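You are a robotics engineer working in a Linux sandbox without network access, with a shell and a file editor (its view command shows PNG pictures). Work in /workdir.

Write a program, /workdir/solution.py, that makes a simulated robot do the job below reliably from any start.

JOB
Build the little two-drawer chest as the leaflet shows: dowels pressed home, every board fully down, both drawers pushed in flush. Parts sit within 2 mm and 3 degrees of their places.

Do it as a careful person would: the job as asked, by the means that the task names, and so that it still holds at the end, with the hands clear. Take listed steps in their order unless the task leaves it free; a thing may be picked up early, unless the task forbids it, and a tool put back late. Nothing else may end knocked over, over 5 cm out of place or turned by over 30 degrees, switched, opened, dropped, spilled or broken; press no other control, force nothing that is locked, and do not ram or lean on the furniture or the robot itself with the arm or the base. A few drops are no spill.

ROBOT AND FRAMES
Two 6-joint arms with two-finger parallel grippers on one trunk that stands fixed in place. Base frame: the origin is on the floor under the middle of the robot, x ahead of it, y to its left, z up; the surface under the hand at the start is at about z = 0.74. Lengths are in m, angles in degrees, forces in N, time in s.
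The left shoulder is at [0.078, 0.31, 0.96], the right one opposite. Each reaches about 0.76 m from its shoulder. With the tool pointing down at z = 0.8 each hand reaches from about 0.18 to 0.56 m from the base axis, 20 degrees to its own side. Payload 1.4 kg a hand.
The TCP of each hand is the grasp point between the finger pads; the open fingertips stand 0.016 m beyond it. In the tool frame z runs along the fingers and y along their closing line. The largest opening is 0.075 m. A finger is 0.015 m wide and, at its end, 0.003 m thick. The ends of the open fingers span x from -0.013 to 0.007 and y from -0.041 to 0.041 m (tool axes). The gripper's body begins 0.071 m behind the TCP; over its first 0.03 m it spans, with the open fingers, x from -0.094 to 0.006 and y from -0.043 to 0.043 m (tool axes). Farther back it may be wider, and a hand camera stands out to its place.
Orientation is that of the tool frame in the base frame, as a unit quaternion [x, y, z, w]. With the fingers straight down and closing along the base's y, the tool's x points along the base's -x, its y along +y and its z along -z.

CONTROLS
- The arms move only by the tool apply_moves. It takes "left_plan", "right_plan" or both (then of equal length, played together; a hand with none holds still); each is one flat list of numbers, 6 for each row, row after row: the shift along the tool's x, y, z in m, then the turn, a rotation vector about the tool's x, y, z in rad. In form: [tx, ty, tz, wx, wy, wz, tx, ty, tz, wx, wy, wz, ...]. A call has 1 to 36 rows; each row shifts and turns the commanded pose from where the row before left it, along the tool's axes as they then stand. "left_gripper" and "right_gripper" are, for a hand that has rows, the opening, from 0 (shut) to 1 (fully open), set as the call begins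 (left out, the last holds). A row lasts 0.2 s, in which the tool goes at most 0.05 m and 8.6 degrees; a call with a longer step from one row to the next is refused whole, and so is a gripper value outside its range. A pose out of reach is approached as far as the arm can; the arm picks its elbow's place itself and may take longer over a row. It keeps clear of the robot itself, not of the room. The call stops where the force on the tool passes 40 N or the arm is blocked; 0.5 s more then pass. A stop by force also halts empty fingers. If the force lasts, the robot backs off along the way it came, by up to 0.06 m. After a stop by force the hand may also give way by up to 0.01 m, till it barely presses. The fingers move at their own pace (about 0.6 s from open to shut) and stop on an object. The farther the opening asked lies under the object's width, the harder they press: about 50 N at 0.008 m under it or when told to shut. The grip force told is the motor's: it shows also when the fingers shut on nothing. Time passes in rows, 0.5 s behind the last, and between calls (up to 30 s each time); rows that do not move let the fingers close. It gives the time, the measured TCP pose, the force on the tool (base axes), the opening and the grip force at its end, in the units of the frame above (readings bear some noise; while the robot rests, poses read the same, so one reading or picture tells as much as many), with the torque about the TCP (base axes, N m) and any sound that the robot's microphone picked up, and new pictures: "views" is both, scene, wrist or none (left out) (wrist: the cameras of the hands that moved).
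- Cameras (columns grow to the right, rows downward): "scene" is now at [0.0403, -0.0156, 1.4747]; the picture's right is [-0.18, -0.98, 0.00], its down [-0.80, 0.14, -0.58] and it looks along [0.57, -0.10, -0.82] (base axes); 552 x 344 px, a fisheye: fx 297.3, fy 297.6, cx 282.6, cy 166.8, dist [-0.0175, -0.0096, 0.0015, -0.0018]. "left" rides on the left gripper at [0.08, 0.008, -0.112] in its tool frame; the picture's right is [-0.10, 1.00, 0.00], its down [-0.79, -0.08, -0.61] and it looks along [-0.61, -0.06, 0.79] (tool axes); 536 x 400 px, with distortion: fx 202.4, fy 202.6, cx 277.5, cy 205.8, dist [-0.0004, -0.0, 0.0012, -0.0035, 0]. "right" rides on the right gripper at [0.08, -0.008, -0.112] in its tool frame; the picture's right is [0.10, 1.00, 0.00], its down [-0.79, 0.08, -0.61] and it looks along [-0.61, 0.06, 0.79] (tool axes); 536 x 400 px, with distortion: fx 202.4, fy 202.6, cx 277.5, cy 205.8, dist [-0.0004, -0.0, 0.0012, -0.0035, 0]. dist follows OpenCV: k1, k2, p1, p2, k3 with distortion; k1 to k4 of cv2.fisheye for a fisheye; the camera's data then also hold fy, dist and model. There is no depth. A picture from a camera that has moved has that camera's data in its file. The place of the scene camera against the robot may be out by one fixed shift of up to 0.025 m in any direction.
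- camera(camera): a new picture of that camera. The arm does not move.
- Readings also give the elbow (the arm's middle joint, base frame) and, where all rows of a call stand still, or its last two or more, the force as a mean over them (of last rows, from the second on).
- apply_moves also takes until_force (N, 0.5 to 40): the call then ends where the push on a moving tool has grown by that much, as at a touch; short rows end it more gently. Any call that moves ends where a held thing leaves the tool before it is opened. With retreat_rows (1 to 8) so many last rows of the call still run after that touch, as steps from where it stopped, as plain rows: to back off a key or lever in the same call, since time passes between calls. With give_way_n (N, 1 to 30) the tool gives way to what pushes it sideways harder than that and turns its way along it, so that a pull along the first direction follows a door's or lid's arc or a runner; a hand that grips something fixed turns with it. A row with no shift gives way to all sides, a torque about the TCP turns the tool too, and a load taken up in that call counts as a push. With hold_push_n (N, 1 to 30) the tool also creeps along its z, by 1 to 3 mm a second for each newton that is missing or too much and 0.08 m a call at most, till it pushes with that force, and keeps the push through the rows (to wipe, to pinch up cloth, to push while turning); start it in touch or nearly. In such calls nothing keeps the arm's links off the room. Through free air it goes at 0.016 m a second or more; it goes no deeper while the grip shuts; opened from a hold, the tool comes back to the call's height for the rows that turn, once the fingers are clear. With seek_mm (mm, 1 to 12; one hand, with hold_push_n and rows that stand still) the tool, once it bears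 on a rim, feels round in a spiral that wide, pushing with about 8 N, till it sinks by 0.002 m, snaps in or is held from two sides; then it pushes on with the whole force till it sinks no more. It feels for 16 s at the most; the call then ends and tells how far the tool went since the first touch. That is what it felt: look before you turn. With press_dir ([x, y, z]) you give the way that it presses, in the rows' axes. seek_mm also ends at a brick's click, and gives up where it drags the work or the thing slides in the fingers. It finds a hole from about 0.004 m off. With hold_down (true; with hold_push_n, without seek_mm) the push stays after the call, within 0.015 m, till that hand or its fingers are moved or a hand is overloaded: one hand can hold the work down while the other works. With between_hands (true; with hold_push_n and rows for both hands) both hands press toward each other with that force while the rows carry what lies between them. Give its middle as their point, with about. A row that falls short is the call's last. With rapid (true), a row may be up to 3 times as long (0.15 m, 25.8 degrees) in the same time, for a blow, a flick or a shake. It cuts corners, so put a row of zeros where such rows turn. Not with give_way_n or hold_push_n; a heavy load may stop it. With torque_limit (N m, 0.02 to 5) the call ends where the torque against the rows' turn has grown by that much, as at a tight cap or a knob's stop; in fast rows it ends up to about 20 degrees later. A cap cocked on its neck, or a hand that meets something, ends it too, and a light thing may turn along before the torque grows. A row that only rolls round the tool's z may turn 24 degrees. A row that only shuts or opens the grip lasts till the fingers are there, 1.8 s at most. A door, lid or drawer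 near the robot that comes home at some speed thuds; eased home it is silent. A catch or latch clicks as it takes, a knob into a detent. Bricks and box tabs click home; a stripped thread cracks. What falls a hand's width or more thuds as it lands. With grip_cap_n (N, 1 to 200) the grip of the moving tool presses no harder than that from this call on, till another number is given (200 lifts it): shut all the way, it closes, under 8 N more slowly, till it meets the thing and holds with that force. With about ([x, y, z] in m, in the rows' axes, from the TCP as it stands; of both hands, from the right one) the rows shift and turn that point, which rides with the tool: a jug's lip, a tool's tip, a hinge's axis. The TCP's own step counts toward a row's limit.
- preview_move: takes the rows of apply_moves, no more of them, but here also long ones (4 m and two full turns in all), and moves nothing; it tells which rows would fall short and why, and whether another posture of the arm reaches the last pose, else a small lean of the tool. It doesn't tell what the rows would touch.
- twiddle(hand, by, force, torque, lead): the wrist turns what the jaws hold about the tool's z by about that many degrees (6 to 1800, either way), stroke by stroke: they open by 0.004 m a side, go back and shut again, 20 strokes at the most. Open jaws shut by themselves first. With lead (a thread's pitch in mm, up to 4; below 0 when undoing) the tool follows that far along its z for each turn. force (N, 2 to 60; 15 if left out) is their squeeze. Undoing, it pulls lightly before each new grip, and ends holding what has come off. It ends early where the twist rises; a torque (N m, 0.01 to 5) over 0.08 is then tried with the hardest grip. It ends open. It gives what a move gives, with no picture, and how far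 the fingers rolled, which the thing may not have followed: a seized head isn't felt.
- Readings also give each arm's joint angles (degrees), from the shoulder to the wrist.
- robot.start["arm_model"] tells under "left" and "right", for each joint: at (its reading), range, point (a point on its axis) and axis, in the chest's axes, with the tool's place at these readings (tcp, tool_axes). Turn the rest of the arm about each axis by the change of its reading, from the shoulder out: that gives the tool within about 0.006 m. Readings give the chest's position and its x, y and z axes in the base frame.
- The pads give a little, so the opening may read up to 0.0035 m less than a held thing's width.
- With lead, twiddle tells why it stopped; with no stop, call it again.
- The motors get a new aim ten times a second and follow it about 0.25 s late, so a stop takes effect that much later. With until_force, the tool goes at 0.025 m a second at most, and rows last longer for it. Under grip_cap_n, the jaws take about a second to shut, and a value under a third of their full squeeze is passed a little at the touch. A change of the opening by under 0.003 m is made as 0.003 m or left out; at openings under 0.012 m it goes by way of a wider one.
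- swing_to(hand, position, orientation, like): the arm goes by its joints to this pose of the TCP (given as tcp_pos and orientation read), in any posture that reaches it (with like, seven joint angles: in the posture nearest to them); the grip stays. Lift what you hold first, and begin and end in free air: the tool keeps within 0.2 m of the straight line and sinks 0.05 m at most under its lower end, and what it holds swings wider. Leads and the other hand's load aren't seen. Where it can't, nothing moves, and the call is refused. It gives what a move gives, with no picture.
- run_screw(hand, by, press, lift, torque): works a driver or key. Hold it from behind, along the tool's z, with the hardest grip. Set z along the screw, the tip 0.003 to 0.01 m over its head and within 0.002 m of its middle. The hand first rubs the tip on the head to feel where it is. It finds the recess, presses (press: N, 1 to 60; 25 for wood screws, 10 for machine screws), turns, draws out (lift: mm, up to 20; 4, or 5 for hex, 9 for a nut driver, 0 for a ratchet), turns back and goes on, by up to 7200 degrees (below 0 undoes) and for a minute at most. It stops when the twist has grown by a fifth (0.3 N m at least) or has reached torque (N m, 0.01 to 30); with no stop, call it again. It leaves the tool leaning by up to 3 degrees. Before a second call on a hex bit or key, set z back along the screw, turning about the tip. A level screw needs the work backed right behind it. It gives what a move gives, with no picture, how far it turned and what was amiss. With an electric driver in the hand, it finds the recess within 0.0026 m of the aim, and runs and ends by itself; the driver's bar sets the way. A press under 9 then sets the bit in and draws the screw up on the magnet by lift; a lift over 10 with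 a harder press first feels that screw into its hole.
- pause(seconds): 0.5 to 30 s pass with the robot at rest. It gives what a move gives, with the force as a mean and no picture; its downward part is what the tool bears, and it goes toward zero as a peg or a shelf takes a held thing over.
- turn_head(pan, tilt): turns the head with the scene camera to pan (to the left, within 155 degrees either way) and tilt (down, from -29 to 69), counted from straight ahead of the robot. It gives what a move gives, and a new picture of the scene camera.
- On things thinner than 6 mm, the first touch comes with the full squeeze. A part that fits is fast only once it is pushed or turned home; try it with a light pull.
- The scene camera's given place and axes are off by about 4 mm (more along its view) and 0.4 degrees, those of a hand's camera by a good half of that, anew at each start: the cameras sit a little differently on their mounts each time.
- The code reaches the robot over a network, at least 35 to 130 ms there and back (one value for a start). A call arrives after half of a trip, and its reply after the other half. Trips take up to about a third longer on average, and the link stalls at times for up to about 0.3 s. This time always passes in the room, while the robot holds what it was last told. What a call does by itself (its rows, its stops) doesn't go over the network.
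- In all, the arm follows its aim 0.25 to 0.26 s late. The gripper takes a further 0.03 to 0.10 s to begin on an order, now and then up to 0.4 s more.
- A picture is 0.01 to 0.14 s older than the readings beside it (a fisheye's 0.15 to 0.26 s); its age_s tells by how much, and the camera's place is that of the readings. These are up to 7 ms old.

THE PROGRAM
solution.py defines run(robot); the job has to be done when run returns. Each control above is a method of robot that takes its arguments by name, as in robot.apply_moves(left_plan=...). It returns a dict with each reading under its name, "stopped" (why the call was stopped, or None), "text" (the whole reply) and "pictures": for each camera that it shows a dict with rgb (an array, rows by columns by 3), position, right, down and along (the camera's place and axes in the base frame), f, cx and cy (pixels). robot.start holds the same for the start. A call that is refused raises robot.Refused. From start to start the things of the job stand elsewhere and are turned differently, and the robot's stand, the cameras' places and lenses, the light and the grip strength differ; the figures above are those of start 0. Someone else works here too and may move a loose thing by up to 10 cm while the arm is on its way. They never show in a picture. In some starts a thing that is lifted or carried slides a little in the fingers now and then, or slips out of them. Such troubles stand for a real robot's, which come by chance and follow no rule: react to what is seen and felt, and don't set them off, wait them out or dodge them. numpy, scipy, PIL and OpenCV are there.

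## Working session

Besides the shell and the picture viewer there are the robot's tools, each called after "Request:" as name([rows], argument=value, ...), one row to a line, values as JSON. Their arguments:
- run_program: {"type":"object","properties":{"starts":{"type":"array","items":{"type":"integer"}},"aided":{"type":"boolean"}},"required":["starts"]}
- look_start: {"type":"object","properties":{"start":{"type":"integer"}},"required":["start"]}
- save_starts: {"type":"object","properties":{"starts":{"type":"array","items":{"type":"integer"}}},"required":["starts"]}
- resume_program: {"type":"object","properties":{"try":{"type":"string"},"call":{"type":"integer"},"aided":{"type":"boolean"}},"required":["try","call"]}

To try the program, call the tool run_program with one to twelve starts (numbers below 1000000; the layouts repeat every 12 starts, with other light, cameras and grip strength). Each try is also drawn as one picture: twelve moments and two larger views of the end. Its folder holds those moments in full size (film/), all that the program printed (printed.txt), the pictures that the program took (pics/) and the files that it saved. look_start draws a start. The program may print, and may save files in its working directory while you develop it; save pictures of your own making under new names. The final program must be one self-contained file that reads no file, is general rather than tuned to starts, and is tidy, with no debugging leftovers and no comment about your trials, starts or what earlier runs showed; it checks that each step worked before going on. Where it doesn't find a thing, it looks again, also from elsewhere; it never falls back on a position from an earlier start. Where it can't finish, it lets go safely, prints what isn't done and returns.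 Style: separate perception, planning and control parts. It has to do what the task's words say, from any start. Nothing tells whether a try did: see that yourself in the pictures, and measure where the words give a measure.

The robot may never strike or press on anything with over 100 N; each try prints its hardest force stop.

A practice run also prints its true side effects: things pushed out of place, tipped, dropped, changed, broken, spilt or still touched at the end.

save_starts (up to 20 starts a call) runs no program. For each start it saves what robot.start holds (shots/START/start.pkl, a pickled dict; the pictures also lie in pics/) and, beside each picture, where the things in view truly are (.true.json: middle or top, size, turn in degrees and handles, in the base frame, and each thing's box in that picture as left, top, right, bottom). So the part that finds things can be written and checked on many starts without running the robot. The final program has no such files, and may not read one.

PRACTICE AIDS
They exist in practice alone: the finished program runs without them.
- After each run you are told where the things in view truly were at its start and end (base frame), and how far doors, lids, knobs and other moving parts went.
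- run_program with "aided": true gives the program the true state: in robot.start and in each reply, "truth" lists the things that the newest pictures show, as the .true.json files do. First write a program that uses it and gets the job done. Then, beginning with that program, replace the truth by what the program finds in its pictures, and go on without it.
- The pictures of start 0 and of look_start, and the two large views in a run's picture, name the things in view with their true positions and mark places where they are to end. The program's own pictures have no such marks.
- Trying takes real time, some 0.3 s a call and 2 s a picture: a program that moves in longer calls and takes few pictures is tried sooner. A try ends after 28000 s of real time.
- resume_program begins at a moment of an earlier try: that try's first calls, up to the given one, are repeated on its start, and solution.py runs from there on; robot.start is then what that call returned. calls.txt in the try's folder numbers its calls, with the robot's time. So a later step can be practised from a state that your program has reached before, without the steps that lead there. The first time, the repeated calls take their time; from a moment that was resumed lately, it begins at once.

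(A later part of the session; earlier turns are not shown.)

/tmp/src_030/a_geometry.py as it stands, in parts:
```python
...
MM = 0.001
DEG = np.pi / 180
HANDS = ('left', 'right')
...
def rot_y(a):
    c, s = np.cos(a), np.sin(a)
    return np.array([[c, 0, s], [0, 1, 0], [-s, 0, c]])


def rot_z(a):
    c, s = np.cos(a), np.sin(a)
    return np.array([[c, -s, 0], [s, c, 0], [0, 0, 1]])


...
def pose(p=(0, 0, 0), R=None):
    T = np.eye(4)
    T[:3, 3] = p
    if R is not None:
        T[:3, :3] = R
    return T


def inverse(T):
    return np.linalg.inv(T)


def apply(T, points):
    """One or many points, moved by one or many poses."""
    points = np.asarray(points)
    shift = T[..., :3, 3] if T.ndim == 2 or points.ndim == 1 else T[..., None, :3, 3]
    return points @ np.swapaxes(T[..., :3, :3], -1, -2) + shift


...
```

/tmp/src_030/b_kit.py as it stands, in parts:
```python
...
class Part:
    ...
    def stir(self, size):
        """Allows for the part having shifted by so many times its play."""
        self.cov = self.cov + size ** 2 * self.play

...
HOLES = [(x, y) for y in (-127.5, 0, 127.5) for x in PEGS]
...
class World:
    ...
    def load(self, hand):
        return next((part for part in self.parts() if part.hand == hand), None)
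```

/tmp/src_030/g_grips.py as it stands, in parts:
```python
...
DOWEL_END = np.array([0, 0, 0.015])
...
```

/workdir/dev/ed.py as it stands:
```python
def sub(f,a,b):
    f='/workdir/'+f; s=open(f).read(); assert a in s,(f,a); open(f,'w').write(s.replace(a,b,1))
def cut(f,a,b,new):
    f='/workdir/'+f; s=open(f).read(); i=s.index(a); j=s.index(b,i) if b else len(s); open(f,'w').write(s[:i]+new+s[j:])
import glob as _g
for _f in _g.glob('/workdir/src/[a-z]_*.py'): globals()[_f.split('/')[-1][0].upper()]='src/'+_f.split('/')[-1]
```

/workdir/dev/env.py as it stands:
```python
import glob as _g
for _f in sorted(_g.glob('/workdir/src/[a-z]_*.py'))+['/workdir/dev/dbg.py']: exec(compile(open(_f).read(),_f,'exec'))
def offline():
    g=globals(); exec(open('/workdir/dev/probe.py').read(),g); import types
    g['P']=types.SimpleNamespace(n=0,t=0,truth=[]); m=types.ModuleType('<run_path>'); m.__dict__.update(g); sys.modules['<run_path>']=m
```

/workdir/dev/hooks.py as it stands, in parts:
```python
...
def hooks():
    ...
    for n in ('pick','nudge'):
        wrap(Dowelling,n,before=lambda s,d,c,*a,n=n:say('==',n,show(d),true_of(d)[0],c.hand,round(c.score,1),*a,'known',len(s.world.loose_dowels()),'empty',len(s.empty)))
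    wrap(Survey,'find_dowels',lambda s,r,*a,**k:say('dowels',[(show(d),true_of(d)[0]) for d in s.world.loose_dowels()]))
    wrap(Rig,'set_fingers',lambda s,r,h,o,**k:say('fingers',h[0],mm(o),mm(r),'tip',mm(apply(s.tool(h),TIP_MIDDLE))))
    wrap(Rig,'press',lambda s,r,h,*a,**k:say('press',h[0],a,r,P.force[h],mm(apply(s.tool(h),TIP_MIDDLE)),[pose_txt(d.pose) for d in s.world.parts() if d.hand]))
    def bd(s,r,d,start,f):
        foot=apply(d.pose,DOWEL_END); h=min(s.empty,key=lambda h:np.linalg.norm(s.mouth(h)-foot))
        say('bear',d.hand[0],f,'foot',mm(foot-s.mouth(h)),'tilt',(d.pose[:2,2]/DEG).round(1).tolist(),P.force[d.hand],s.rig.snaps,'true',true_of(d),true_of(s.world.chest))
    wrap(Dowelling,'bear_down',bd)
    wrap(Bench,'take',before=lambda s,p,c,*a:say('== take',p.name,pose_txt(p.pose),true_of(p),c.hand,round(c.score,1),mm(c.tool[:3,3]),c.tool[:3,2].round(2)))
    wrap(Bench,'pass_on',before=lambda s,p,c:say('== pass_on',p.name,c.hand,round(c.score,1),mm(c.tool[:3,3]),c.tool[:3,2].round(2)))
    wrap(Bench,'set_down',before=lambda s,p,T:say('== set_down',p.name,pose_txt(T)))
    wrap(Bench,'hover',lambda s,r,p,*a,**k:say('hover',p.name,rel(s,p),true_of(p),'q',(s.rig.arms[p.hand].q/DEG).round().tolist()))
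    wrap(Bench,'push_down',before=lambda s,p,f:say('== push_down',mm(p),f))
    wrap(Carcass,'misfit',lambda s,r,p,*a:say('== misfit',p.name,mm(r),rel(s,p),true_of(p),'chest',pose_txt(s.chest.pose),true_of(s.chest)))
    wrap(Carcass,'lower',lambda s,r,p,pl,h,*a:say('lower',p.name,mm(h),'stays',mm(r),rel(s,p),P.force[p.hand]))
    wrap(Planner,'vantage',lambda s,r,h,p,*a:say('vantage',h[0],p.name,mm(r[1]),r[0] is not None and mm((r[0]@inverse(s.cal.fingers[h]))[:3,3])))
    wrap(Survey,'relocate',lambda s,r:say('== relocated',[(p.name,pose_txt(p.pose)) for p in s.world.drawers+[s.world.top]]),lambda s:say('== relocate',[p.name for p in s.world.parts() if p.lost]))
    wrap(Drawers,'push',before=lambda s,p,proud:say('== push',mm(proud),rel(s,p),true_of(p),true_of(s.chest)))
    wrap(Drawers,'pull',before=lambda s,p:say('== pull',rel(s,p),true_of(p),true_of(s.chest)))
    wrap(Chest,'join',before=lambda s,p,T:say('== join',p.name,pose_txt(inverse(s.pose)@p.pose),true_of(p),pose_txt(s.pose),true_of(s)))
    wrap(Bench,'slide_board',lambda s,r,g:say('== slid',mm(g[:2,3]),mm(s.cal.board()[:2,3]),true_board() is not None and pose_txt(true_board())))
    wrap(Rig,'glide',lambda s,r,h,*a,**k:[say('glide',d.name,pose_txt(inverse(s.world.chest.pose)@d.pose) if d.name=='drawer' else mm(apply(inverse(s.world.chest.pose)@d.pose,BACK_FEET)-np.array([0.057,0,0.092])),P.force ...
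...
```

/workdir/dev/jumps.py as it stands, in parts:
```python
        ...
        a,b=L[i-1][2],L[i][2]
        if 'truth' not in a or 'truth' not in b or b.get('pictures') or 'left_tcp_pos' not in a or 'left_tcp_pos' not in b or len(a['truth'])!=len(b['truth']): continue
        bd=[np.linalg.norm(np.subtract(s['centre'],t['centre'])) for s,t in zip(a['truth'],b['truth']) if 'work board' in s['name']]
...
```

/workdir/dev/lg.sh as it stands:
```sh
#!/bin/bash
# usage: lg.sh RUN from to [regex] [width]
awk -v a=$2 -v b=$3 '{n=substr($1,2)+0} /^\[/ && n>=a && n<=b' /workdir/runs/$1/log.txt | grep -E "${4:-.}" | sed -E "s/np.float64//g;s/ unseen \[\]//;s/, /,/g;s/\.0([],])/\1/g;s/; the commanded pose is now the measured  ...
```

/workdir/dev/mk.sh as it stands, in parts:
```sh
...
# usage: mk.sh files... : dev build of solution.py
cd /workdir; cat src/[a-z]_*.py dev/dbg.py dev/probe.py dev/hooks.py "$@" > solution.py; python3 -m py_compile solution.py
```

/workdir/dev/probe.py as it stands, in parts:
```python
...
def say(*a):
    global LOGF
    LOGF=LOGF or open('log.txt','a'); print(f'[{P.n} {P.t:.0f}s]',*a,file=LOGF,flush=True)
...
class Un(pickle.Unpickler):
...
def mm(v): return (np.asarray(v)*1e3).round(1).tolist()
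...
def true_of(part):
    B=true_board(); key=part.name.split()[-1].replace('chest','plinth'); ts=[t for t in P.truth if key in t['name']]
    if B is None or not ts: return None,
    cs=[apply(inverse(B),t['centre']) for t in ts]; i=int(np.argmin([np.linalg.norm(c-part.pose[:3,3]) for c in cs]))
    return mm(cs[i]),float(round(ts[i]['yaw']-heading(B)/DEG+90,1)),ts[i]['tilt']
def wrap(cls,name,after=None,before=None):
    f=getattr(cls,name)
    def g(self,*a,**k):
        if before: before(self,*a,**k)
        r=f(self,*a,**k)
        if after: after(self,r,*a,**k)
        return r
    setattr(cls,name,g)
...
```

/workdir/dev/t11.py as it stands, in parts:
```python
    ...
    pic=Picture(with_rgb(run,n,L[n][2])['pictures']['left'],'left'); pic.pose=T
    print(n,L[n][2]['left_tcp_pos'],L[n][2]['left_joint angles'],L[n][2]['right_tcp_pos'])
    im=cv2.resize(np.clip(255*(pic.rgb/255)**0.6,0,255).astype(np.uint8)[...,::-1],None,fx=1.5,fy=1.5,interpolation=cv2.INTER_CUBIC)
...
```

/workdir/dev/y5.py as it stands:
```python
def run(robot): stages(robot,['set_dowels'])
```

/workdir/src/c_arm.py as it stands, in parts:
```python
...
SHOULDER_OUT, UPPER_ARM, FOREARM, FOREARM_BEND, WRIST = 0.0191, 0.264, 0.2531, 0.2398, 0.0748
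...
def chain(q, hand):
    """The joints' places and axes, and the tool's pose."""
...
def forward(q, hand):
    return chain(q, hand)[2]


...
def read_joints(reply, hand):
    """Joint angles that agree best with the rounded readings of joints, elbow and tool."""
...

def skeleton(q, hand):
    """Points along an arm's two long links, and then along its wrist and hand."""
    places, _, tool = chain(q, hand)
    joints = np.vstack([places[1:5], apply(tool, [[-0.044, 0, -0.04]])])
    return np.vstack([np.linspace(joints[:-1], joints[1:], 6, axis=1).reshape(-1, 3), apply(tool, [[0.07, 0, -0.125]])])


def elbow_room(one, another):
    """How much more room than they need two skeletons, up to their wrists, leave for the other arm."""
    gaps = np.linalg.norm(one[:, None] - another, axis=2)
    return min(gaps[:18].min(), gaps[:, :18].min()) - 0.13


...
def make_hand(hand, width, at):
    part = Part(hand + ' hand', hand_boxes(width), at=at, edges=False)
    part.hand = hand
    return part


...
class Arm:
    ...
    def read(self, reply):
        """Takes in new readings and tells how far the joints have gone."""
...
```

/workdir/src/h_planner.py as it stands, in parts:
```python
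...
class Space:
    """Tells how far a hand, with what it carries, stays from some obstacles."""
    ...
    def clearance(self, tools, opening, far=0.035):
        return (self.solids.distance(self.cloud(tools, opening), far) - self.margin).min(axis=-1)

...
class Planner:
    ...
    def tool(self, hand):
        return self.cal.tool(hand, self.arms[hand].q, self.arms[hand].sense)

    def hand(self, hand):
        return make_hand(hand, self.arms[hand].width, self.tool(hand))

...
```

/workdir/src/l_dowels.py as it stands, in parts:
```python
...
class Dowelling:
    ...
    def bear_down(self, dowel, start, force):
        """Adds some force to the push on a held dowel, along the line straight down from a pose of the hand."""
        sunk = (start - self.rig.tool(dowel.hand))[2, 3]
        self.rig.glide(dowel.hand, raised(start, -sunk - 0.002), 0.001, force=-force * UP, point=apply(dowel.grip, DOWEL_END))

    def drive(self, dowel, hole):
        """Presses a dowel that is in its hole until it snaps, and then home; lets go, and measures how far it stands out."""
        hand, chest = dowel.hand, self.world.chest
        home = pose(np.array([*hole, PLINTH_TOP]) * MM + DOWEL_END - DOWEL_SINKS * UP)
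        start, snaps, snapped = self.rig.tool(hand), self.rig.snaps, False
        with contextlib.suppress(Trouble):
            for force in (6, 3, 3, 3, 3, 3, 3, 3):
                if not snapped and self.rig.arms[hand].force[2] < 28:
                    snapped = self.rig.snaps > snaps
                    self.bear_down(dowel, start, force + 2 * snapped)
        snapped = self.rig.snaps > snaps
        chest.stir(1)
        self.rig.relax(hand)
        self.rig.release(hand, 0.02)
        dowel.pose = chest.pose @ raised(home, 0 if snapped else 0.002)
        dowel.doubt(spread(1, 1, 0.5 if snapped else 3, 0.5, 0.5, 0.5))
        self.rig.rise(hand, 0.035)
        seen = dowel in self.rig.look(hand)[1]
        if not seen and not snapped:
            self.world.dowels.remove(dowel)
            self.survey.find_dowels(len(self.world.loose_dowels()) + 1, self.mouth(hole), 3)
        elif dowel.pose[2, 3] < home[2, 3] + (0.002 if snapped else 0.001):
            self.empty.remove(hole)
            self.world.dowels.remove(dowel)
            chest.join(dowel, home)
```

```bash
cd /workdir; cat > /tmp/e.py <<'E'
exec(open('/workdir/dev/ed.py').read()); Z='src/z_job.py'
cut(L,"        start, snaps, snapped =","        snapped = self.rig.snaps > snaps\n        chest.stir(1)",'''        start, snaps = self.rig.tool(hand), self.rig.snaps
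        with contextlib.suppress(Trouble):
            for force in (6, 3, 3, 3, 3, 3):
                if self.rig.snaps == snaps and self.rig.arms[hand].force[2] < 23:
                    self.bear_down(dowel, start, force)
            self.bear_down(dowel, start, 4)
''')
sub('dev/hooks.py',"    wrap(Dowelling,'bear_down',bd)\n","""    wrap(Dowelling,'bear_down',bd)
    def lk(s,r,*h):
        if sys._getframe(2).f_code.co_name=='insert':
            d=s.world.load(h[0]); foot=apply(inverse(s.world.chest.pose)@d.pose,DOWEL_END)/MM; hole=min(HOLES,key=lambda h:np.linalg.norm(foot[:2]-h))
            say('entry',d.hand[0],(foot-[*hole,17]).round(1).tolist(),'tilt',(d.pose[:2,2]/DEG).round(1).tolist(),P.force[d.hand],true_of(d),true_of(s.world.chest))
    wrap(Rig,'look',lk)
""")
E
python3 /tmp/e.py; sed -i "s/if sys._getframe(2).f_code.co_name=='insert'/if 'insert' in [sys._getframe(i).f_code.co_name for i in (2,3)] and sys._getframe(2).f_code.co_name in ('insert','g')/" dev/hooks.py; dev/mk.sh dev/y5.py; python3 dev/mock.py 2; grep "entry\|TROUBLE" /tmp/mock2/log.txt | head -5
```

```text
layout 2: FAILED set_dowels ce
    return self.take_next()
           ~~~~~~~~~~~~~~^^
  File "/workdir/solution.py", line 2460, in take_next
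    raise Trouble('no loose dowel can be taken')
Trouble: no loose dowel can be taken

calls 628 t 1026.7999999999947 cpu 25
[91 148s] entry l [0.8, 1.5, -8.7] tilt [0.2, 0.4] [0, 0, 0] (None,) (None,)
[206 345s] entry l [0.3, -1.2, -9.1] tilt [-0.0, -0.4] [0, 0, 0] (None,) (None,)
[303 514s] entry l [0.5, -0.2, -8.6] tilt [0.1, -0.1] [0, 0, 0] (None,) (None,)
[424 702s] entry l [0.5, 0.1, -9.0] tilt [0.1, -0.0] [0, 0, 0] (None,) (None,)
[570 957s] entry l [0.6, -0.3, -9.3] tilt [0.0, -0.1] [0, 0, 0] (None,) (None,)
```

Request:
run_program(starts=[108,110,112,113], aided=true)

```text
start 108: the program ran to its end; ended at 1355 s after 696 calls; force stops 0; side effects: none; picture: runs/033_start108/film.png
truly, at the start (base frame, m): chest plinth middle [0.62, 0.015, 0.757], turned -90.0 degrees; chest side middle [0.535, 0.294, 0.791], turned -90.0 degrees; chest partition middle [0.528, 0.2, 0.791], turned -90.0 degrees; chest side middle [0.535, 0.247, 0.791], turned -90.0 degrees; hardboard back middle [0.535, 0.337, 0.786], turned 0.0 degrees; chest top middle [0.435, 0.015, 0.794], turned -90.0 degrees; trinket drawer middle [0.451, -0.265, 0.785], turned -90.0 degrees; trinket drawer middle [0.623, -0.265, 0.785], turned -90.0 degrees; fluted dowel middle [0.46, -0.189, 0.753], turned 73.0 degrees; fluted dowel middle [0.534, -0.136, 0.753], turned 57.0 degrees; blue work board middle [0.535, 0.015, 0.757], turned -90.0 degrees; folded teal t-shirt middle [0.56, -0.483, 0.771], turned -89.0 degrees; folded teal t-shirt middle [0.569, -0.478, 0.75], turned -91.0 degrees
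truly, at the end (base frame, m): chest plinth middle [0.508, 0.014, 0.757], turned -90.0 degrees; chest side middle [0.421, 0.293, 0.791], turned -90.0 degrees; chest partition middle [0.415, 0.199, 0.791], turned -90.0 degrees; chest side middle [0.421, 0.246, 0.791], turned -90.0 degrees; hardboard back middle [0.421, 0.336, 0.786], turned 0.0 degrees; chest top middle [0.297, 0.042, 0.794], turned -90.0 degrees; trinket drawer middle [0.318, -0.311, 0.785], turned -90.0 degrees; trinket drawer middle [0.512, -0.266, 0.785], turned -90.0 degrees; fluted dowel middle [0.538, 0.014, 0.77], turned 176.0 degrees; fluted dowel middle [0.466, 0.014, 0.77], turned 138.0 degrees; fluted dowel middle [0.467, -0.113, 0.77], turned 45.0 degrees; fluted dowel middle [0.465, 0.142, 0.77], turned -22.0 degrees; fluted dowel middle [0.537, 0.142, 0.77], turned 100.0 degrees; fluted dowel middle [0.539, -0.113, 0.77], turned 180.0 degrees; blue work board middle [0.423, 0.014, 0.757], turned -90.0 degrees; chest leaflet middle [0.865, -0.006, 0.873], turned -91.0 degrees
set_dowels 696 1355; calls 696 t 1354.8 cpu 71

start 110: the program ran to its end; ended at 1639 s after 837 calls; force stops 0; side effects: none; picture: runs/033_start110/film.png
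truly, at the start (base frame, m): chest plinth middle [0.585, 0.2, 0.757], turned -90.0 degrees; chest side middle [0.5, 0.479, 0.791], turned -90.0 degrees; chest partition middle [0.493, 0.385, 0.791], turned -90.0 degrees; chest side middle [0.5, 0.432, 0.791], turned -90.0 degrees; hardboard back middle [0.5, 0.522, 0.786], turned 0.0 degrees; chest top middle [0.4, 0.2, 0.794], turned -90.0 degrees; trinket drawer middle [0.394, -0.1, 0.785], turned -7.0 degrees; trinket drawer middle [0.587, -0.08, 0.785], turned -90.0 degrees; fluted dowel middle [0.48, 0.022, 0.767], turned -76.0 degrees; fluted dowel middle [0.437, -0.002, 0.753], turned 68.0 degrees; fluted dowel middle [0.58, 0.053, 0.753], turned 52.0 degrees; folded teal t-shirt middle [0.51, -0.333, 0.771], turned -89.0 degrees; blue work board middle [0.5, 0.2, 0.757], turned -90.0 degrees; folded teal t-shirt middle [0.518, -0.328, 0.75], turned -91.0 degrees
truly, at the end (base frame, m): chest plinth middle [0.515, 0.202, 0.757], turned -89.0 degrees; chest side middle [0.427, 0.476, 0.791], turned -90.0 degrees; chest side middle [0.427, 0.429, 0.791], turned -90.0 degrees; hardboard back middle [0.428, 0.519, 0.786], turned 0.0 degrees; chest top middle [0.327, 0.197, 0.794], turned -90.0 degrees; trinket drawer middle [0.274, -0.13, 0.785], turned -8.0 degrees; trinket drawer middle [0.461, -0.091, 0.785], turned -89.0 degrees; fluted dowel middle [0.473, 0.201, 0.77], turned -45.0 degrees; fluted dowel middle [0.545, 0.203, 0.77], turned -92.0 degrees; fluted dowel middle [0.476, 0.074, 0.77], turned 103.0 degrees; fluted dowel middle [0.548, 0.075, 0.77], turned -17.0 degrees; blue work board middle [0.427, 0.197, 0.757], turned -90.0 degrees; folded teal t-shirt middle [0.51, -0.333, 0.771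], turned -89.0 degrees; chest leaflet middle [0.836, 0.124, 0.873], turned -95.0 degrees; folded teal t-shirt middle [0.518, -0.328, 0.75], turned -91.0 degrees
set_dowels 837 1639; calls 837 t 1639.0 cpu 97

start 112: the program ran to its end; ended at 1400 s after 674 calls; force stops 0; side effects: none; picture: runs/033_start112/film.png
truly, at the start (base frame, m): chest plinth middle [0.584, 0.198, 0.757], turned -89.0 degrees; chest side middle [0.493, 0.475, 0.791], turned -89.0 degrees; chest partition middle [0.488, 0.381, 0.791], turned -89.0 degrees; chest side middle [0.494, 0.428, 0.791], turned -89.0 degrees; hardboard back middle [0.492, 0.518, 0.786], turned 1.0 degrees; chest top middle [0.399, 0.194, 0.794], turned -89.0 degrees; trinket drawer middle [0.377, -0.116, 0.785], turned -76.0 degrees; trinket drawer middle [0.542, -0.086, 0.785], turned 17.0 degrees; fluted dowel middle [0.437, -0.013, 0.753], turned 87.0 degrees; fluted dowel middle [0.398, -0.015, 0.753], turned -171.0 degrees; fluted dowel middle [0.474, 0.041, 0.753], turned 84.0 degrees; fluted dowel middle [0.702, 0.057, 0.744], turned -166.0 degrees; folded teal t-shirt middle [0.51, -0.333, 0.771], turned -89.0 degrees; folded teal t-shirt middle [0.518, -0.328, 0.75], turned -91.0 degrees; blue work board middle [0.499, 0.196, 0.757], turned -89.0 degrees
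truly, at the end (base frame, m): chest plinth middle [0.504, 0.199, 0.757], turned -87.0 degrees; chest side middle [0.407, 0.475, 0.791], turned -88.0 degrees; chest partition middle [0.403, 0.381, 0.791], turned -88.0 degrees; chest side middle [0.408, 0.428, 0.791], turned -88.0 degrees; hardboard back middle [0.406, 0.518, 0.786], turned 2.0 degrees; chest top middle [0.285, 0.223, 0.794], turned -88.0 degrees; trinket drawer middle [0.295, -0.117, 0.785], turned -75.0 degrees; trinket drawer middle [0.46, -0.085, 0.785], turned 18.0 degrees; fluted dowel middle [0.527, 0.328, 0.77], turned 26.0 degrees; fluted dowel middle [0.455, 0.324, 0.77], turned -143.0 degrees; fluted dowel middle [0.462, 0.197, 0.77], turned 46.0 degrees; fluted dowel middle [0.468, 0.069, 0.77], turned 39.0 degrees; fluted dowel middle [0.54, 0.073, 0.77], turned -158.0 degrees; fluted dowel middle [0.534, 0.2, 0.77], turned -149.0 degrees; blue work board middle [0.415, 0.196, 0.757], turned -88.0 degrees; chest leaflet middle [0.832, 0.186, 0.873], turned -88.0 degrees
set_dowels 674 1400; calls 674 t 1400.0 cpu 91

start 113: the program ran to its end; ended at 1230 s after 598 calls; force stops 0; side effects: none; picture: runs/033_start113/film.png
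truly, at the start (base frame, m): chest plinth middle [0.597, 0.155, 0.757], turned -91.0 degrees; chest side middle [0.518, 0.436, 0.791], turned -91.0 degrees; chest partition middle [0.51, 0.342, 0.791], turned -91.0 degrees; chest side middle [0.517, 0.389, 0.791], turned -91.0 degrees; hardboard back middle [0.519, 0.479, 0.786], turned -1.0 degrees; chest top middle [0.412, 0.159, 0.794], turned -91.0 degrees; trinket drawer middle [0.421, -0.121, 0.785], turned -91.0 degrees; trinket drawer middle [0.613, -0.173, 0.785], turned -96.0 degrees; fluted dowel middle [0.408, -0.019, 0.767], turned -91.0 degrees; fluted dowel middle [0.487, -0.048, 0.753], turned 76.0 degrees; fluted dowel middle [0.497, 0.025, 0.753], turned 10.0 degrees; blue work board middle [0.512, 0.157, 0.757], turned -91.0 degrees; folded teal t-shirt middle [0.51, -0.383, 0.771], turned -89.0 degrees; folded teal t-shirt middle [0.518, -0.378, 0.75], turned -91.0 degrees
truly, at the end (base frame, m): chest plinth middle [0.513, 0.153, 0.757], turned -91.0 degrees; chest side middle [0.433, 0.434, 0.791], turned -91.0 degrees; chest partition middle [0.425, 0.34, 0.791], turned -91.0 degrees; chest side middle [0.432, 0.387, 0.791], turned -91.0 degrees; hardboard back middle [0.434, 0.477, 0.786], turned -1.0 degrees; chest top middle [0.328, 0.157, 0.794], turned -91.0 degrees; trinket drawer middle [0.301, -0.139, 0.785], turned -111.0 degrees; trinket drawer middle [0.531, -0.175, 0.785], turned -96.0 degrees; fluted dowel middle [0.471, 0.154, 0.77], turned -114.0 degrees; fluted dowel middle [0.473, 0.281, 0.77], turned 127.0 degrees; fluted dowel middle [0.54, 0.025, 0.77], turned 118.0 degrees; fluted dowel middle [0.468, 0.026, 0.77], turned -126.0 degrees; fluted dowel middle [0.545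, 0.28, 0.77], turned 156.0 degrees; fluted dowel middle [0.543, 0.152, 0.77], turned 162.0 degrees; blue work board middle [0.428, 0.155, 0.757], turned -91.0 degrees; chest leaflet middle [0.838, 0.135, 0.873], turned -89.0 degrees
set_dowels 598 1230; calls 598 t 1230.3 cpu 71
```

```bash
cd /workdir; cat > dev/ins.sh <<'E'
#!/bin/bash
# summary of dowel insertions: ins.sh RUNPREFIX
for f in runs/$1*/log.txt; do echo "--- $f"; sed 's/, /,/g' $f | awk '/ entry /{e=e " E" $5 $8 $9} / bear /{n++; last=$10} /== join dowel/{print $1,e,"pushes",n,last,"->",$7; e="";n=0} /TROUBLE/{print}' | sed 's/\.0\b//g' | cut -c1-200; done
E
chmod +x dev/ins.sh; dev/ins.sh 033
```

```text
--- runs/033_start108/log.txt
[156  E[0.7,1.6,-1.2][0,1,10]([42,129,31],70,179) E[0.6,-0.6,-3][-1,1,5]([43,127,29],69,178) pushes 4 [0,0,20] -> ([42,128,21],69,178)
[240  E[0.1,0.2,-2.9][-2,-2,7]([44,-128,29],134,1) pushes 3 [-2,0,17] -> ([44,-128,21],134,1)
[308  E[0.2,-0.2,-4.6][4,2,6]([115,-127,28],-90,179) pushes 4 [-2,0,22] -> ([115,-127,21],270,179)
[359 730s] TROUBLE the left fingers have missed their hold
[383 770s] TROUBLE the left fingers have missed their hold
[473  E[0,0.1,-2][4,2,2]([43,0,30],232,2) E[-0.7,-0.5,-4.1][2,0,6]([43,0,28],231,2) pushes 4 [0,-1,20] -> ([43,0,21],230,1)
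[588  E[-0,-0.1,-2.3][-2,-1,5]([115,1,30],267,0) E[-0,-0.1,-2.8][-6,-4,6]([115,0,29],266,1) pushes 3 [1,0,15] -> ([115,0,21],266,1)
[696  E[-0.3,0.1,-2.2][3,-1,2]([114,128,30],188,2) E[0,-0.2,-2.6][4,-1,3]([114,128,29],189,1) pushes 4 [1,0,22] -> ([114,128,21],190,0)
--- runs/033_start110/log.txt
[87  E[0.6,-0.4,-3.1][0,0,7]([43,0,29],44,1) pushes 4 [-4,1,24] -> ([43,0,21],44,1)
[185  E[3.6,-0.5,-0.5][2,0,14]([118,0,31],-4,1) E[0.1,0.2,-3.9][2,0,7]([115,0,28],-4,1) pushes 3 [1,0,15] -> ([115,0,21],-4,1)
[259  E[-0.6,-0.2,-4][-4,-1,6]([43,131,28],179,180) pushes 4 [0,1,22] -> ([43,131,21],178,179)
[376  E[0.1,-0,-2.4][1,0,6]([115,133,30],-14,179) E[-0,-0.2,-2.9][-6,0,6]([114,134,29],-14,179) pushes 4 [-3,0,22] -> ([115,133,21],-14,179)
[439 833s] TROUBLE the left fingers have missed their hold
[481 907s] TROUBLE the left fingers have missed their hold
[570  E[0.1,-0.4,-3.4][0,0,5]([121,-122,28],73,0) pushes 4 [-4,1,22] -> ([121,-122,21],73,0)
[582 1109s] TROUBLE the right fingers have missed their hold
[602 1163s] TROUBLE no loose dowel can be taken
[607 1171s] TROUBLE no loose dowel can be taken
[837  E[-1,0.2,-4.6][0,-1,9]([49,-123,27],193,178) pushes 2 [0,0,18] -> ([49,-123,21],193,178)
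--- runs/033_start112/log.txt
[62 145s] TROUBLE right hand out of reach,approached as far as the arm can
[67 150s] TROUBLE right hand out of reach,approached as far as the arm can
[70 152s] TROUBLE swing_to was refused: it found no way there; nothing moved
[93 193s] TROUBLE the right fingers have missed their hold
[181  E[-0.4,-0.1,-5][-4,1,9]([43,0.5,27],134,179) pushes 3 [-3,1,19] -> ([43,0.5,21],133,180)
[251  E[0.2,0.1,-4.1][3,-1,7]([116.1,-0.1,27],-62,178) pushes 3 [2,0,16] -> ([116.1,-0.1,21],-62,178)
[317  E[0.2,-0.1,-4][-1,0,10]([45.5,128.5,27],-56,3) pushes 3 [-2,-1,21] -> ([44.5,127.5,21],-56,2)
[369 806s] TROUBLE the left fingers have missed their hold
[471  E[0.1,0.1,-3.9][-5,0,6]([116.5,128,28],112,178) pushes 4 [0,0,23] -> ([116.5,128,21],112,179)
[581  E[0.6,-0.3,-3.3][-6,3,6]([115.6,-128.1,28],-71,177) pushes 2 [2,0,14] -> ([115.6,-128.1,21],-71,177)
[674  E[-0.1,-0.1,-2.1][-1,0,7]([43.6,-127.6,29],127,1) E[1.3,-0.3,-3.3][2,-3,7]([48.5,-128.8,27],127,1) pushes 4 [-1,1,24] -> ([48.5,-128.8,21],127,0)
--- runs/033_start113/log.txt
[136  E[0.7,0.1,-3.5][2,3,4]([44.2,-127.2,29],-35,177) pushes 5 [1,0,21] -> ([43.2,-127.3,21],-35,178)
[165  E[0.1,0.2,-4.1][-1,0,7]([43,0.8,28],-23,0) pushes 3 [-1,0,20] -> ([43,0.8,21],-23,0)
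[239  E[0.1,-0.1,-4.2][3,-2,6]([115,0,28],253,180) pushes 4 [-2,0,16] -> ([115,0,21],253,179)
[295 636s] TROUBLE the right fingers have missed their hold
[355  E[-0.7,0.3,-3.8][-2,0,8]([43.8,127.8,27],218,0) pushes 3 [-1,0,20] -> ([43.8,127.8,21],218,1)
[477  E[-0.8,0.2,-2.1][-1,0,5]([114.8,128,30],240,3) E[1.2,0.2,-4.8][4,0,7]([115.8,127,27],247,2) pushes 4 [1,0,18] -> ([115.8,127,21],246,2)
[485 1015s] TROUBLE the right fingers have missed their hold
[569 1172s] TROUBLE the dowel has not found its hole
[598  E[0.4,-0.2,-2.3][0,0,5]([116.3,-128,30],209,3) E[0,-0.1,-2.4][-4,2,7]([116.3,-128,29],209,1) E[-0.1,-0.1,-2.4][-6,4,7]([115.3,-128,29],209,1) E[0.2,-0.1,-2.2][-6,4,6]([116.3,-128,30],207,1) E[-0
```

```bash
cd /workdir; dev/lg.sh 033_start112 50 95 . 200 | head -50; dev/lg.sh 033_start110 570 837 "==|TROUBLE|dowels" 200 | head -50
```

```text
50 both [[-156.1,324.6,27.1],[-169.2,-177.3,17.9]] {'left': [8,1,-2],'right': [13,3,-4]}
51 both [[-169.4,325.5,27.7],[-183.2,-176.7,17.7]] {'left': [9,2,-7],'right': [9,-2,-4]}
52 both [[-167,325.6,27.3],[-180.1,-175.2,17.8]] {'left': [0,0,2],'right': [0,-4,1]}
53 fingers l 27.0 27.4 tip [-76.3,322.3,12.7]
54 fingers r 41.0 40.9 tip [-92,-177.8,2.6]
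57 look l [(174,197)]
58 look r [(259,290)]
58 == slid [411,197.9] [414,198.3] ([415,196,749],[0,0,2])
58 next_stop [405,197.9] False [(-0.4),(-0.7)]
61 look l [(127,142)]
62   ! {'right hand out of reach,approached as far as the arm can': 'row 27 (row 27: the arm would meet the other arm; short by 0.01 m and 2.0 degrees)'}
62 TROUBLE right hand out of reach,approached as far as the arm can
62 == recover 
66 == pick [44.9,-191.2,15.9] [-29.4,-153.1,4] left -1.6 True known 3 empty 6
67   ! {'right hand out of reach,approached as far as the arm can': 'row 1 (row 1: the arm would meet the other arm; short by 0.015 m and 0.0 degrees)'}
67 TROUBLE right hand out of reach,approached as far as the arm can
67 == recover 
70 TROUBLE swing_to was refused: it found no way there; nothing moved
71 == pick [190.7,-253.6,-4] [187.6,-244.7,0] right -2.1 True known 3 empty 6
74 look r [(129,151)] unseen [('dowel',(12,4))]
74 == pick [193.2,-240.3,-4.1] [187.6,-244.7,0] right -1.9 True known 3 empty 6
76 look r [(123,136)]
80 settle r [-0.7,-1.1,-2.4]
81 look r [(39,62)]
85 settle r [-1.8,-0.7,-1.2]
86 look r [(45,53)]
90 settle r [-0.8,-1,-2.4]
91 look r [(45,51)]
93 fingers r 0.0 0.0 tip [199.5,-236.6,-4.1]
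93 TROUBLE the right fingers have missed their hold
93 == recover 
570 == join dowel ([29.8,-127.8,20.8],[0,0.1,-0.1]) ([121,-122,21],73,0) ([88.3,5.4,0.4],[0.1,0.4,1.7]) ([88,5,8],2,0)
570 == pick [263.6,-239.5,-5.2] [263,-240,-5] right -11.8 True known 1 empty 1
573 == still_there [262.8,-239.8,-5.3] True
582 TROUBLE the right fingers have missed their hold
582 == recover 
588 dowels [([280.1,-233.6,-4],[281,-235,-5])]
588 == nudge [280.1,-233.6,-4] [281,-235,-5] right -7.8 known 1 empty 1
600 dowels [([268.2,-231.4,-4],[271,-237,-5]),([99.4,-216.9,3.2],[271,-237,-5])]
602 == still_there [99.4,-216.9,3.2] False
602 TROUBLE no loose dowel can be taken
602 == recover 
607 dowels [([270,-233.5,-4],[271,-237,-5])]
607 TROUBLE no loose dowel can be taken
607 == recover 
612 dowels [([269.2,-234.8,-3.9],[271,-237,-5])]
612 == nudge [269.2,-234.8,-3.9] [271,-237,-5] right -9.1 known 1 empty 1
624 dowels [([261.1,-241,-4.1],[262,-242,-5])]
624 == nudge [261.1,-241,-4.1] [262,-242,-5] left -11.2 known 1 empty 1
635 dowels [([253.7,-238.5,-4],[254,-239,-5])]
635 == nudge [253.7,-238.5,-4] [254,-239,-5] left -0.5 known 1 empty 1
650 dowels [([245.5,-234.5,-4.3],[246,-235,-5])]
650 == nudge [245.5,-234.5,-4.3] [246,-235,-5] left -0.2 known 1 empty 1
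661 dowels [([237.3,-228.9,-4],[238,-232,-5])]
661 == nudge [237.3,-228.9,-4] [238,-232,-5] left -0.3 known 1 empty 1
680 dowels [([236.4,-229.6,-4],[235,-230,-5])]
680 == nudge [236.4,-229.6,-4] [235,-230,-5] left -0.3 known 1 empty 1
693 dowels [([231.2,-225.8,-4.1],[230,-228,-5])]
693 == nudge [231.2,-225.8,-4.1] [230,-228,-5] left -0.6 known 1 empty 1
702 dowels [([222.3,-222.9,-4],[223,-225,-5])]
704 == still_there [222.4,-223,-4.2] True
704 == take drawer ([38.6,-279.4,0.1],[-0.1,-0.2,0.2]) ([87,-280,36],0,0) right -0.2 [56.7,-52.6,60.7] [ 0.21  0.   -0.98]
719 == set_down drawer ([-13,-288.2,0],[0,0,0.2])
727 == pick [222.4,-223,-4.2] [223,-225,-5] right -1.6 True known 1 empty 1
751 == hand_over ('right',[-0.2,-0,17.2],[-0.62,0,0.79],13.5)
773 == hand_over ('left',[1,0.4,20.3],[0.25,0.02,0.97],10.5)
795 == hand_over ('right',[9.5,-0.3,13.2],[0.96,-0.01,0.27],11.5)
820 == insert ('left',[-0.4,0.3,15.5],[0.23,0.01,0.97],15.5) (-42,-127.5)
831 == drive ('left',[-0.2,0,16],[0.18,-0.01,0.98],15.0) (-42,-127.5)
837 == join dowel ([-42.7,-127.3,20.9],[-0.1,-0.1,0.2]) ([49,-123,21],193,178) ([88.3,5.2,0.3],[0.1,0.1,1.6]) ([88,5,8],1,0)
837 checkpoint set_dowels
```

```bash
cd /workdir; cat > /tmp/t.py <<'E'
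exec(open('/workdir/dev/env.py').read()); offline()
import glob
for f in sorted(glob.glob('runs/0[23][0-9]_start*/log.pkl')):
    L=pickle.load(open(f,'rb'))
    for i,(n,k,r) in enumerate(L):
        t=[v for a,v in r.items() if 'out of reach' in a and 'other arm' in str(v)]
        if t:
            S=[skeleton(read_joints(r,h),h) for h in HANDS]; g=np.linalg.norm(S[0][:,None]-S[1],axis=2); a,b=np.unravel_index(g.argmin(),g.shape)
            T=[forward(read_joints(r,h),h) for h in HANDS]
            print(f[5:17],i,[h for h in HANDS if h+'_plan' in k],'min',mm(g.min()),a,b,'guard',mm(elbow_room(*S)),t[0][-60:], 'handgap',mm(Space([make_hand('l',r['left_width'],T[0])]).clearance(T[1],r['right_width'],0.2)))
E
python3 /tmp/t.py
```

```text
025_start61/ 274 ['right'] min 106.8 20 24 guard -8.2  would meet the other arm; short by 0.004 m and 0.0 degrees) handgap -1.5
025_start65/ 403 ['left'] min 100.2 23 11 guard -29.8  would meet the other arm; short by 0.019 m and 2.0 degrees) handgap 41.3
025_start71/ 319 ['left'] min 86.0 23 8 guard -44.0 m would meet the other arm; short by 0.01 m and 1.0 degrees) handgap 76.9
027_start73/ 369 ['left'] min 109.3 20 24 guard -6.5  would meet the other arm; short by 0.003 m and 0.0 degrees) handgap -1.6
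027_start82/ 772 ['right'] min 126.9 23 17 guard -3.1  would meet the other arm; short by 0.004 m and 0.0 degrees) handgap 37.1
027_start82/ 776 ['right'] min 127.7 23 17 guard -2.3  would meet the other arm; short by 0.007 m and 0.0 degrees) handgap 37.8
027_start82/ 778 ['right'] min 127.5 23 17 guard -2.5  would meet the other arm; short by 0.008 m and 0.0 degrees) handgap 37.6
027_start82/ 782 ['right'] min 126.8 23 17 guard -3.2  would meet the other arm; short by 0.007 m and 0.0 degrees) handgap 36.8
027_start82/ 784 ['right'] min 126.5 23 17 guard -3.5  would meet the other arm; short by 0.003 m and 0.0 degrees) handgap 36.6
027_start82/ 787 ['right'] min 125.8 23 17 guard -4.2  would meet the other arm; short by 0.004 m and 0.0 degrees) handgap 35.9
027_start82/ 788 ['right'] min 125.5 23 17 guard -4.5  would meet the other arm; short by 0.004 m and 0.0 degrees) handgap 35.7
027_start82/ 791 ['right'] min 125.6 23 17 guard -4.4  would meet the other arm; short by 0.003 m and 0.0 degrees) handgap 35.7
027_start82/ 792 ['right'] min 125.6 23 17 guard -4.4  would meet the other arm; short by 0.004 m and 0.0 degrees) handgap 35.7
027_start82/ 795 ['right'] min 126.0 23 17 guard -4.0  would meet the other arm; short by 0.003 m and 0.0 degrees) handgap 36.1
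029_start91/ 854 ['right'] min 136.4 23 20 guard 19.2  would meet the other arm; short by 0.009 m and 1.0 degrees) handgap 48.0
030_start107 721 ['right'] min 111.9 20 23 guard -5.3  would meet the other arm; short by 0.013 m and 2.0 degrees) handgap 34.8
030_start97/ 524 ['left'] min 113.2 20 24 guard -4.0  would meet the other arm; short by 0.003 m and 1.0 degrees) handgap -0.4
030_start97/ 595 ['left'] min 105.1 20 24 guard -8.4  would meet the other arm; short by 0.003 m and 0.0 degrees) handgap -0.7
030_start97/ 618 ['left'] min 105.5 20 24 guard -10.3  would meet the other arm; short by 0.003 m and 0.0 degrees) handgap -0.2
030_start97/ 641 ['left'] min 97.2 20 24 guard -17.1  would meet the other arm; short by 0.003 m and 1.0 degrees) handgap -0.5
033_start112 62 ['right'] min 168.5 7 16 guard 38.5 m would meet the other arm; short by 0.01 m and 2.0 degrees) handgap 175.8
033_start112 67 ['right'] min 167.8 7 16 guard 37.8  would meet the other arm; short by 0.015 m and 0.0 degrees) handgap 175.8
```

```bash
cd /workdir; cat > /tmp/e.py <<'E'
exec(open('/workdir/dev/ed.py').read())
cut(C,"def skeleton(","def elbow_room",'''def skeleton(q, hand):
    """Points along an arm's two long links, of which the forearm is cranked, and then along its wrist and hand."""
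    places, _, tool = chain(q, hand)
    crank = places[3] - FOREARM * np.cos(FOREARM_BEND) * (rot_z(q[0]) @ rot_y(q[1] + q[2]))[:, 2]
    starts, ends = np.array([places[1], crank, *places[3:5]]), np.vstack([places[2:5], apply(tool, [[-0.044, 0, -0.04]])])
    return np.vstack([np.linspace(starts, ends, 6, axis=1).reshape(-1, 3), apply(tool, [[0.07, 0, -0.125]])])


''')
E
python3 /tmp/e.py; python3 /tmp/t.py | grep -v "027_start82\|030_start97" | cut -c1-70; cat > /tmp/t2.py <<'E'
exec(open('/workdir/dev/env.py').read()); offline()
import glob,collections
best=collections.defaultdict(lambda:(1,))
for f in sorted(glob.glob('runs/0[23][0379]_start*/log.pkl')):
    L=pickle.load(open(f,'rb'))
    for i,(n,k,r) in enumerate(L):
        if 'left_tcp_pos' in r and np.linalg.norm(np.subtract(r['left_tcp_pos'],r['right_tcp_pos']))<0.3 and not any('out of reach' in a for a in r) and i%2==0:
            S=[skeleton(read_joints(r,h),h) for h in HANDS]; g=np.linalg.norm(S[0][:,None]-S[1],axis=2); g=np.minimum(g,g.T)
            for a in range(4):
                for b in range(a,5):
                    best[a,b]=min(best[a,b],(round(float(g[6*a:6*a+6,6*b:6*b+6].min()),3),f[5:17],i))
for k in sorted(best): print(k,best[k])
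E
python3 /tmp/t2.py
```

```text
025_start61/ 274 ['right'] min 106.8 20 24 guard -8.2  would meet the 
025_start65/ 403 ['left'] min 100.2 23 11 guard -29.8  would meet the 
025_start71/ 319 ['left'] min 107.2 22 8 guard -22.8 m would meet the 
027_start73/ 369 ['left'] min 109.3 20 24 guard -6.5  would meet the o
029_start91/ 854 ['right'] min 136.4 23 20 guard 19.2  would meet the 
030_start107 721 ['right'] min 111.9 20 23 guard -5.3  would meet the 
033_start112 62 ['right'] min 169.4 7 13 guard 39.4 m would meet the o
033_start112 67 ['right'] min 168.8 7 13 guard 38.8  would meet the ot
(0, 0) (0.354, '027_start73/', 318)
(0, 1) (0.181, '030_start101', 290)
(0, 2) (0.181, '030_start101', 290)
(0, 3) (0.178, '029_start87/', 548)
(0, 4) (0.162, '030_start98/', 674)
(1, 1) (0.152, '030_start98/', 812)
(1, 2) (0.152, '030_start98/', 812)
(1, 3) (0.145, '027_start82/', 770)
(1, 4) (0.164, '030_start97/', 640)
(2, 2) (0.156, '030_start98/', 814)
(2, 3) (0.122, '029_start91/', 600)
(2, 4) (0.113, '030_start97/', 640)
(3, 3) (0.075, '030_start107', 152)
(3, 4) (0.059, '029_start95/', 584)
```

```bash
cd /workdir; cat > /tmp/t2.py <<'E'
exec(open('/workdir/dev/env.py').read()); offline()
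L=pickle.load(open('runs/033_start112/log.pkl','rb'))
for i in (61,62,63,64,65,66,67,68,69,70):
    n,k,r=L[i]; print(i,n,[(h,len(k[h+'_plan'])//6) for h in HANDS if h+'_plan' in k],*[(read_joints(r,h)/DEG).round().tolist() for h in HANDS],r['left_elbow'],r['right_elbow'],[v for a,v in r.items() if 'reach' in a])
r=L[62][2]
for h in HANDS: print(h,mm(skeleton(read_joints(r,h),h)[[0,5,6,11,17,23,24]]))
E
python3 /tmp/t2.py; dev/lg.sh 033_start112 58 70 . 200
```

```text
61 apply_moves [('left', 1)] [-19.0, 69.0, 46.0, 37.0, 35.0, 79.0] [-46.0, 6.0, 100.0, 60.0, -7.0, -25.0] [0.3129, 0.2149, 1.053] [0.0941, -0.3351, 1.2222] []
62 apply_moves [('right', 31)] [-19.0, 69.0, 46.0, 37.0, 35.0, 79.0] [53.0, 37.0, 83.0, 59.0, -0.0, -36.0] [0.3129, 0.2149, 1.053] [0.1669, -0.157, 1.171] ['row 27 (row 27: the arm would meet the other arm; short by 0.01 m and 2.0 degrees)']
63 swing_to [] [-19.0, 69.0, 46.0, 37.0, 35.0, 79.0] [53.0, 37.0, 83.0, 59.0, -0.0, -36.0] [0.3129, 0.2149, 1.053] [0.1671, -0.1559, 1.1712] []
64 apply_moves [('left', 2)] [-19.0, 69.0, 46.0, 37.0, 35.0, 78.0] [53.0, 37.0, 83.0, 59.0, -0.0, -36.0] [0.3129, 0.2149, 1.053] [0.1671, -0.1559, 1.1712] []
65 swing_to [] [-19.0, 69.0, 46.0, 37.0, 35.0, 78.0] [53.0, 37.0, 83.0, 59.0, -0.0, -36.0] [0.3129, 0.2149, 1.053] [0.167, -0.1569, 1.1709] []
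66 apply_moves [('right', 2)] [-19.0, 69.0, 46.0, 37.0, 35.0, 78.0] [53.0, 37.0, 83.0, 59.0, -0.0, -36.0] [0.3129, 0.2149, 1.053] [0.167, -0.1569, 1.1709] []
67 apply_moves [('right', 29)] [-19.0, 69.0, 46.0, 37.0, 35.0, 78.0] [53.0, 37.0, 83.0, 59.0, -0.0, -36.0] [0.3129, 0.2149, 1.053] [0.167, -0.1569, 1.1709] ['row 1 (row 1: the arm would meet the other arm; short by 0.015 m and 0.0 degrees)']
68 swing_to [] [-19.0, 69.0, 46.0, 37.0, 35.0, 79.0] [53.0, 37.0, 83.0, 59.0, -1.0, -36.0] [0.3129, 0.2149, 1.053] [0.167, -0.156, 1.1709] []
69 apply_moves [('left', 2)] [-19.0, 69.0, 46.0, 37.0, 35.0, 79.0] [53.0, 37.0, 83.0, 59.0, -1.0, -36.0] [0.3129, 0.2149, 1.053] [0.167, -0.156, 1.1709] []
70 apply_moves [('right', 2)] [-19.0, 69.0, 46.0, 37.0, 35.0, 79.0] [53.0, 37.0, 83.0, 59.0, -1.0, -36.0] [0.3129, 0.2149, 1.053] [0.167, -0.156, 1.1709] []
left [[78.1, 293.9, 960.0], [312.3, 214.8, 1052.6], [336.8, 206.5, 1106.9], [547.1, 135.4, 1001.2], [580.3, 124.2, 935.1], [603.1, 41.0, 844.1], [626.4, 181.1, 838.7]]
right [[71.4, -284.7, 960.0], [166.3, -157.7, 1171.1], [184.5, -133.4, 1223.0], [311.6, 36.6, 1099.0], [312.1, 37.3, 1024.2], [312.1, 38.9, 898.8], [310.0, -76.2, 982.2]]
58 look r [(259,290)]
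58 == slid [411,197.9] [414,198.3] ([415,196,749],[0,0,2])
58 next_stop [405,197.9] False [(-0.4),(-0.7)]
61 look l [(127,142)]
62   ! {'right hand out of reach,approached as far as the arm can': 'row 27 (row 27: the arm would meet the other arm; short by 0.01 m and 2.0 degrees)'}
62 TROUBLE right hand out of reach,approached as far as the arm can
62 == recover 
66 == pick [44.9,-191.2,15.9] [-29.4,-153.1,4] left -1.6 True known 3 empty 6
67   ! {'right hand out of reach,approached as far as the arm can': 'row 1 (row 1: the arm would meet the other arm; short by 0.015 m and 0.0 degrees)'}
67 TROUBLE right hand out of reach,approached as far as the arm can
67 == recover 
70 TROUBLE swing_to was refused: it found no way there; nothing moved
```

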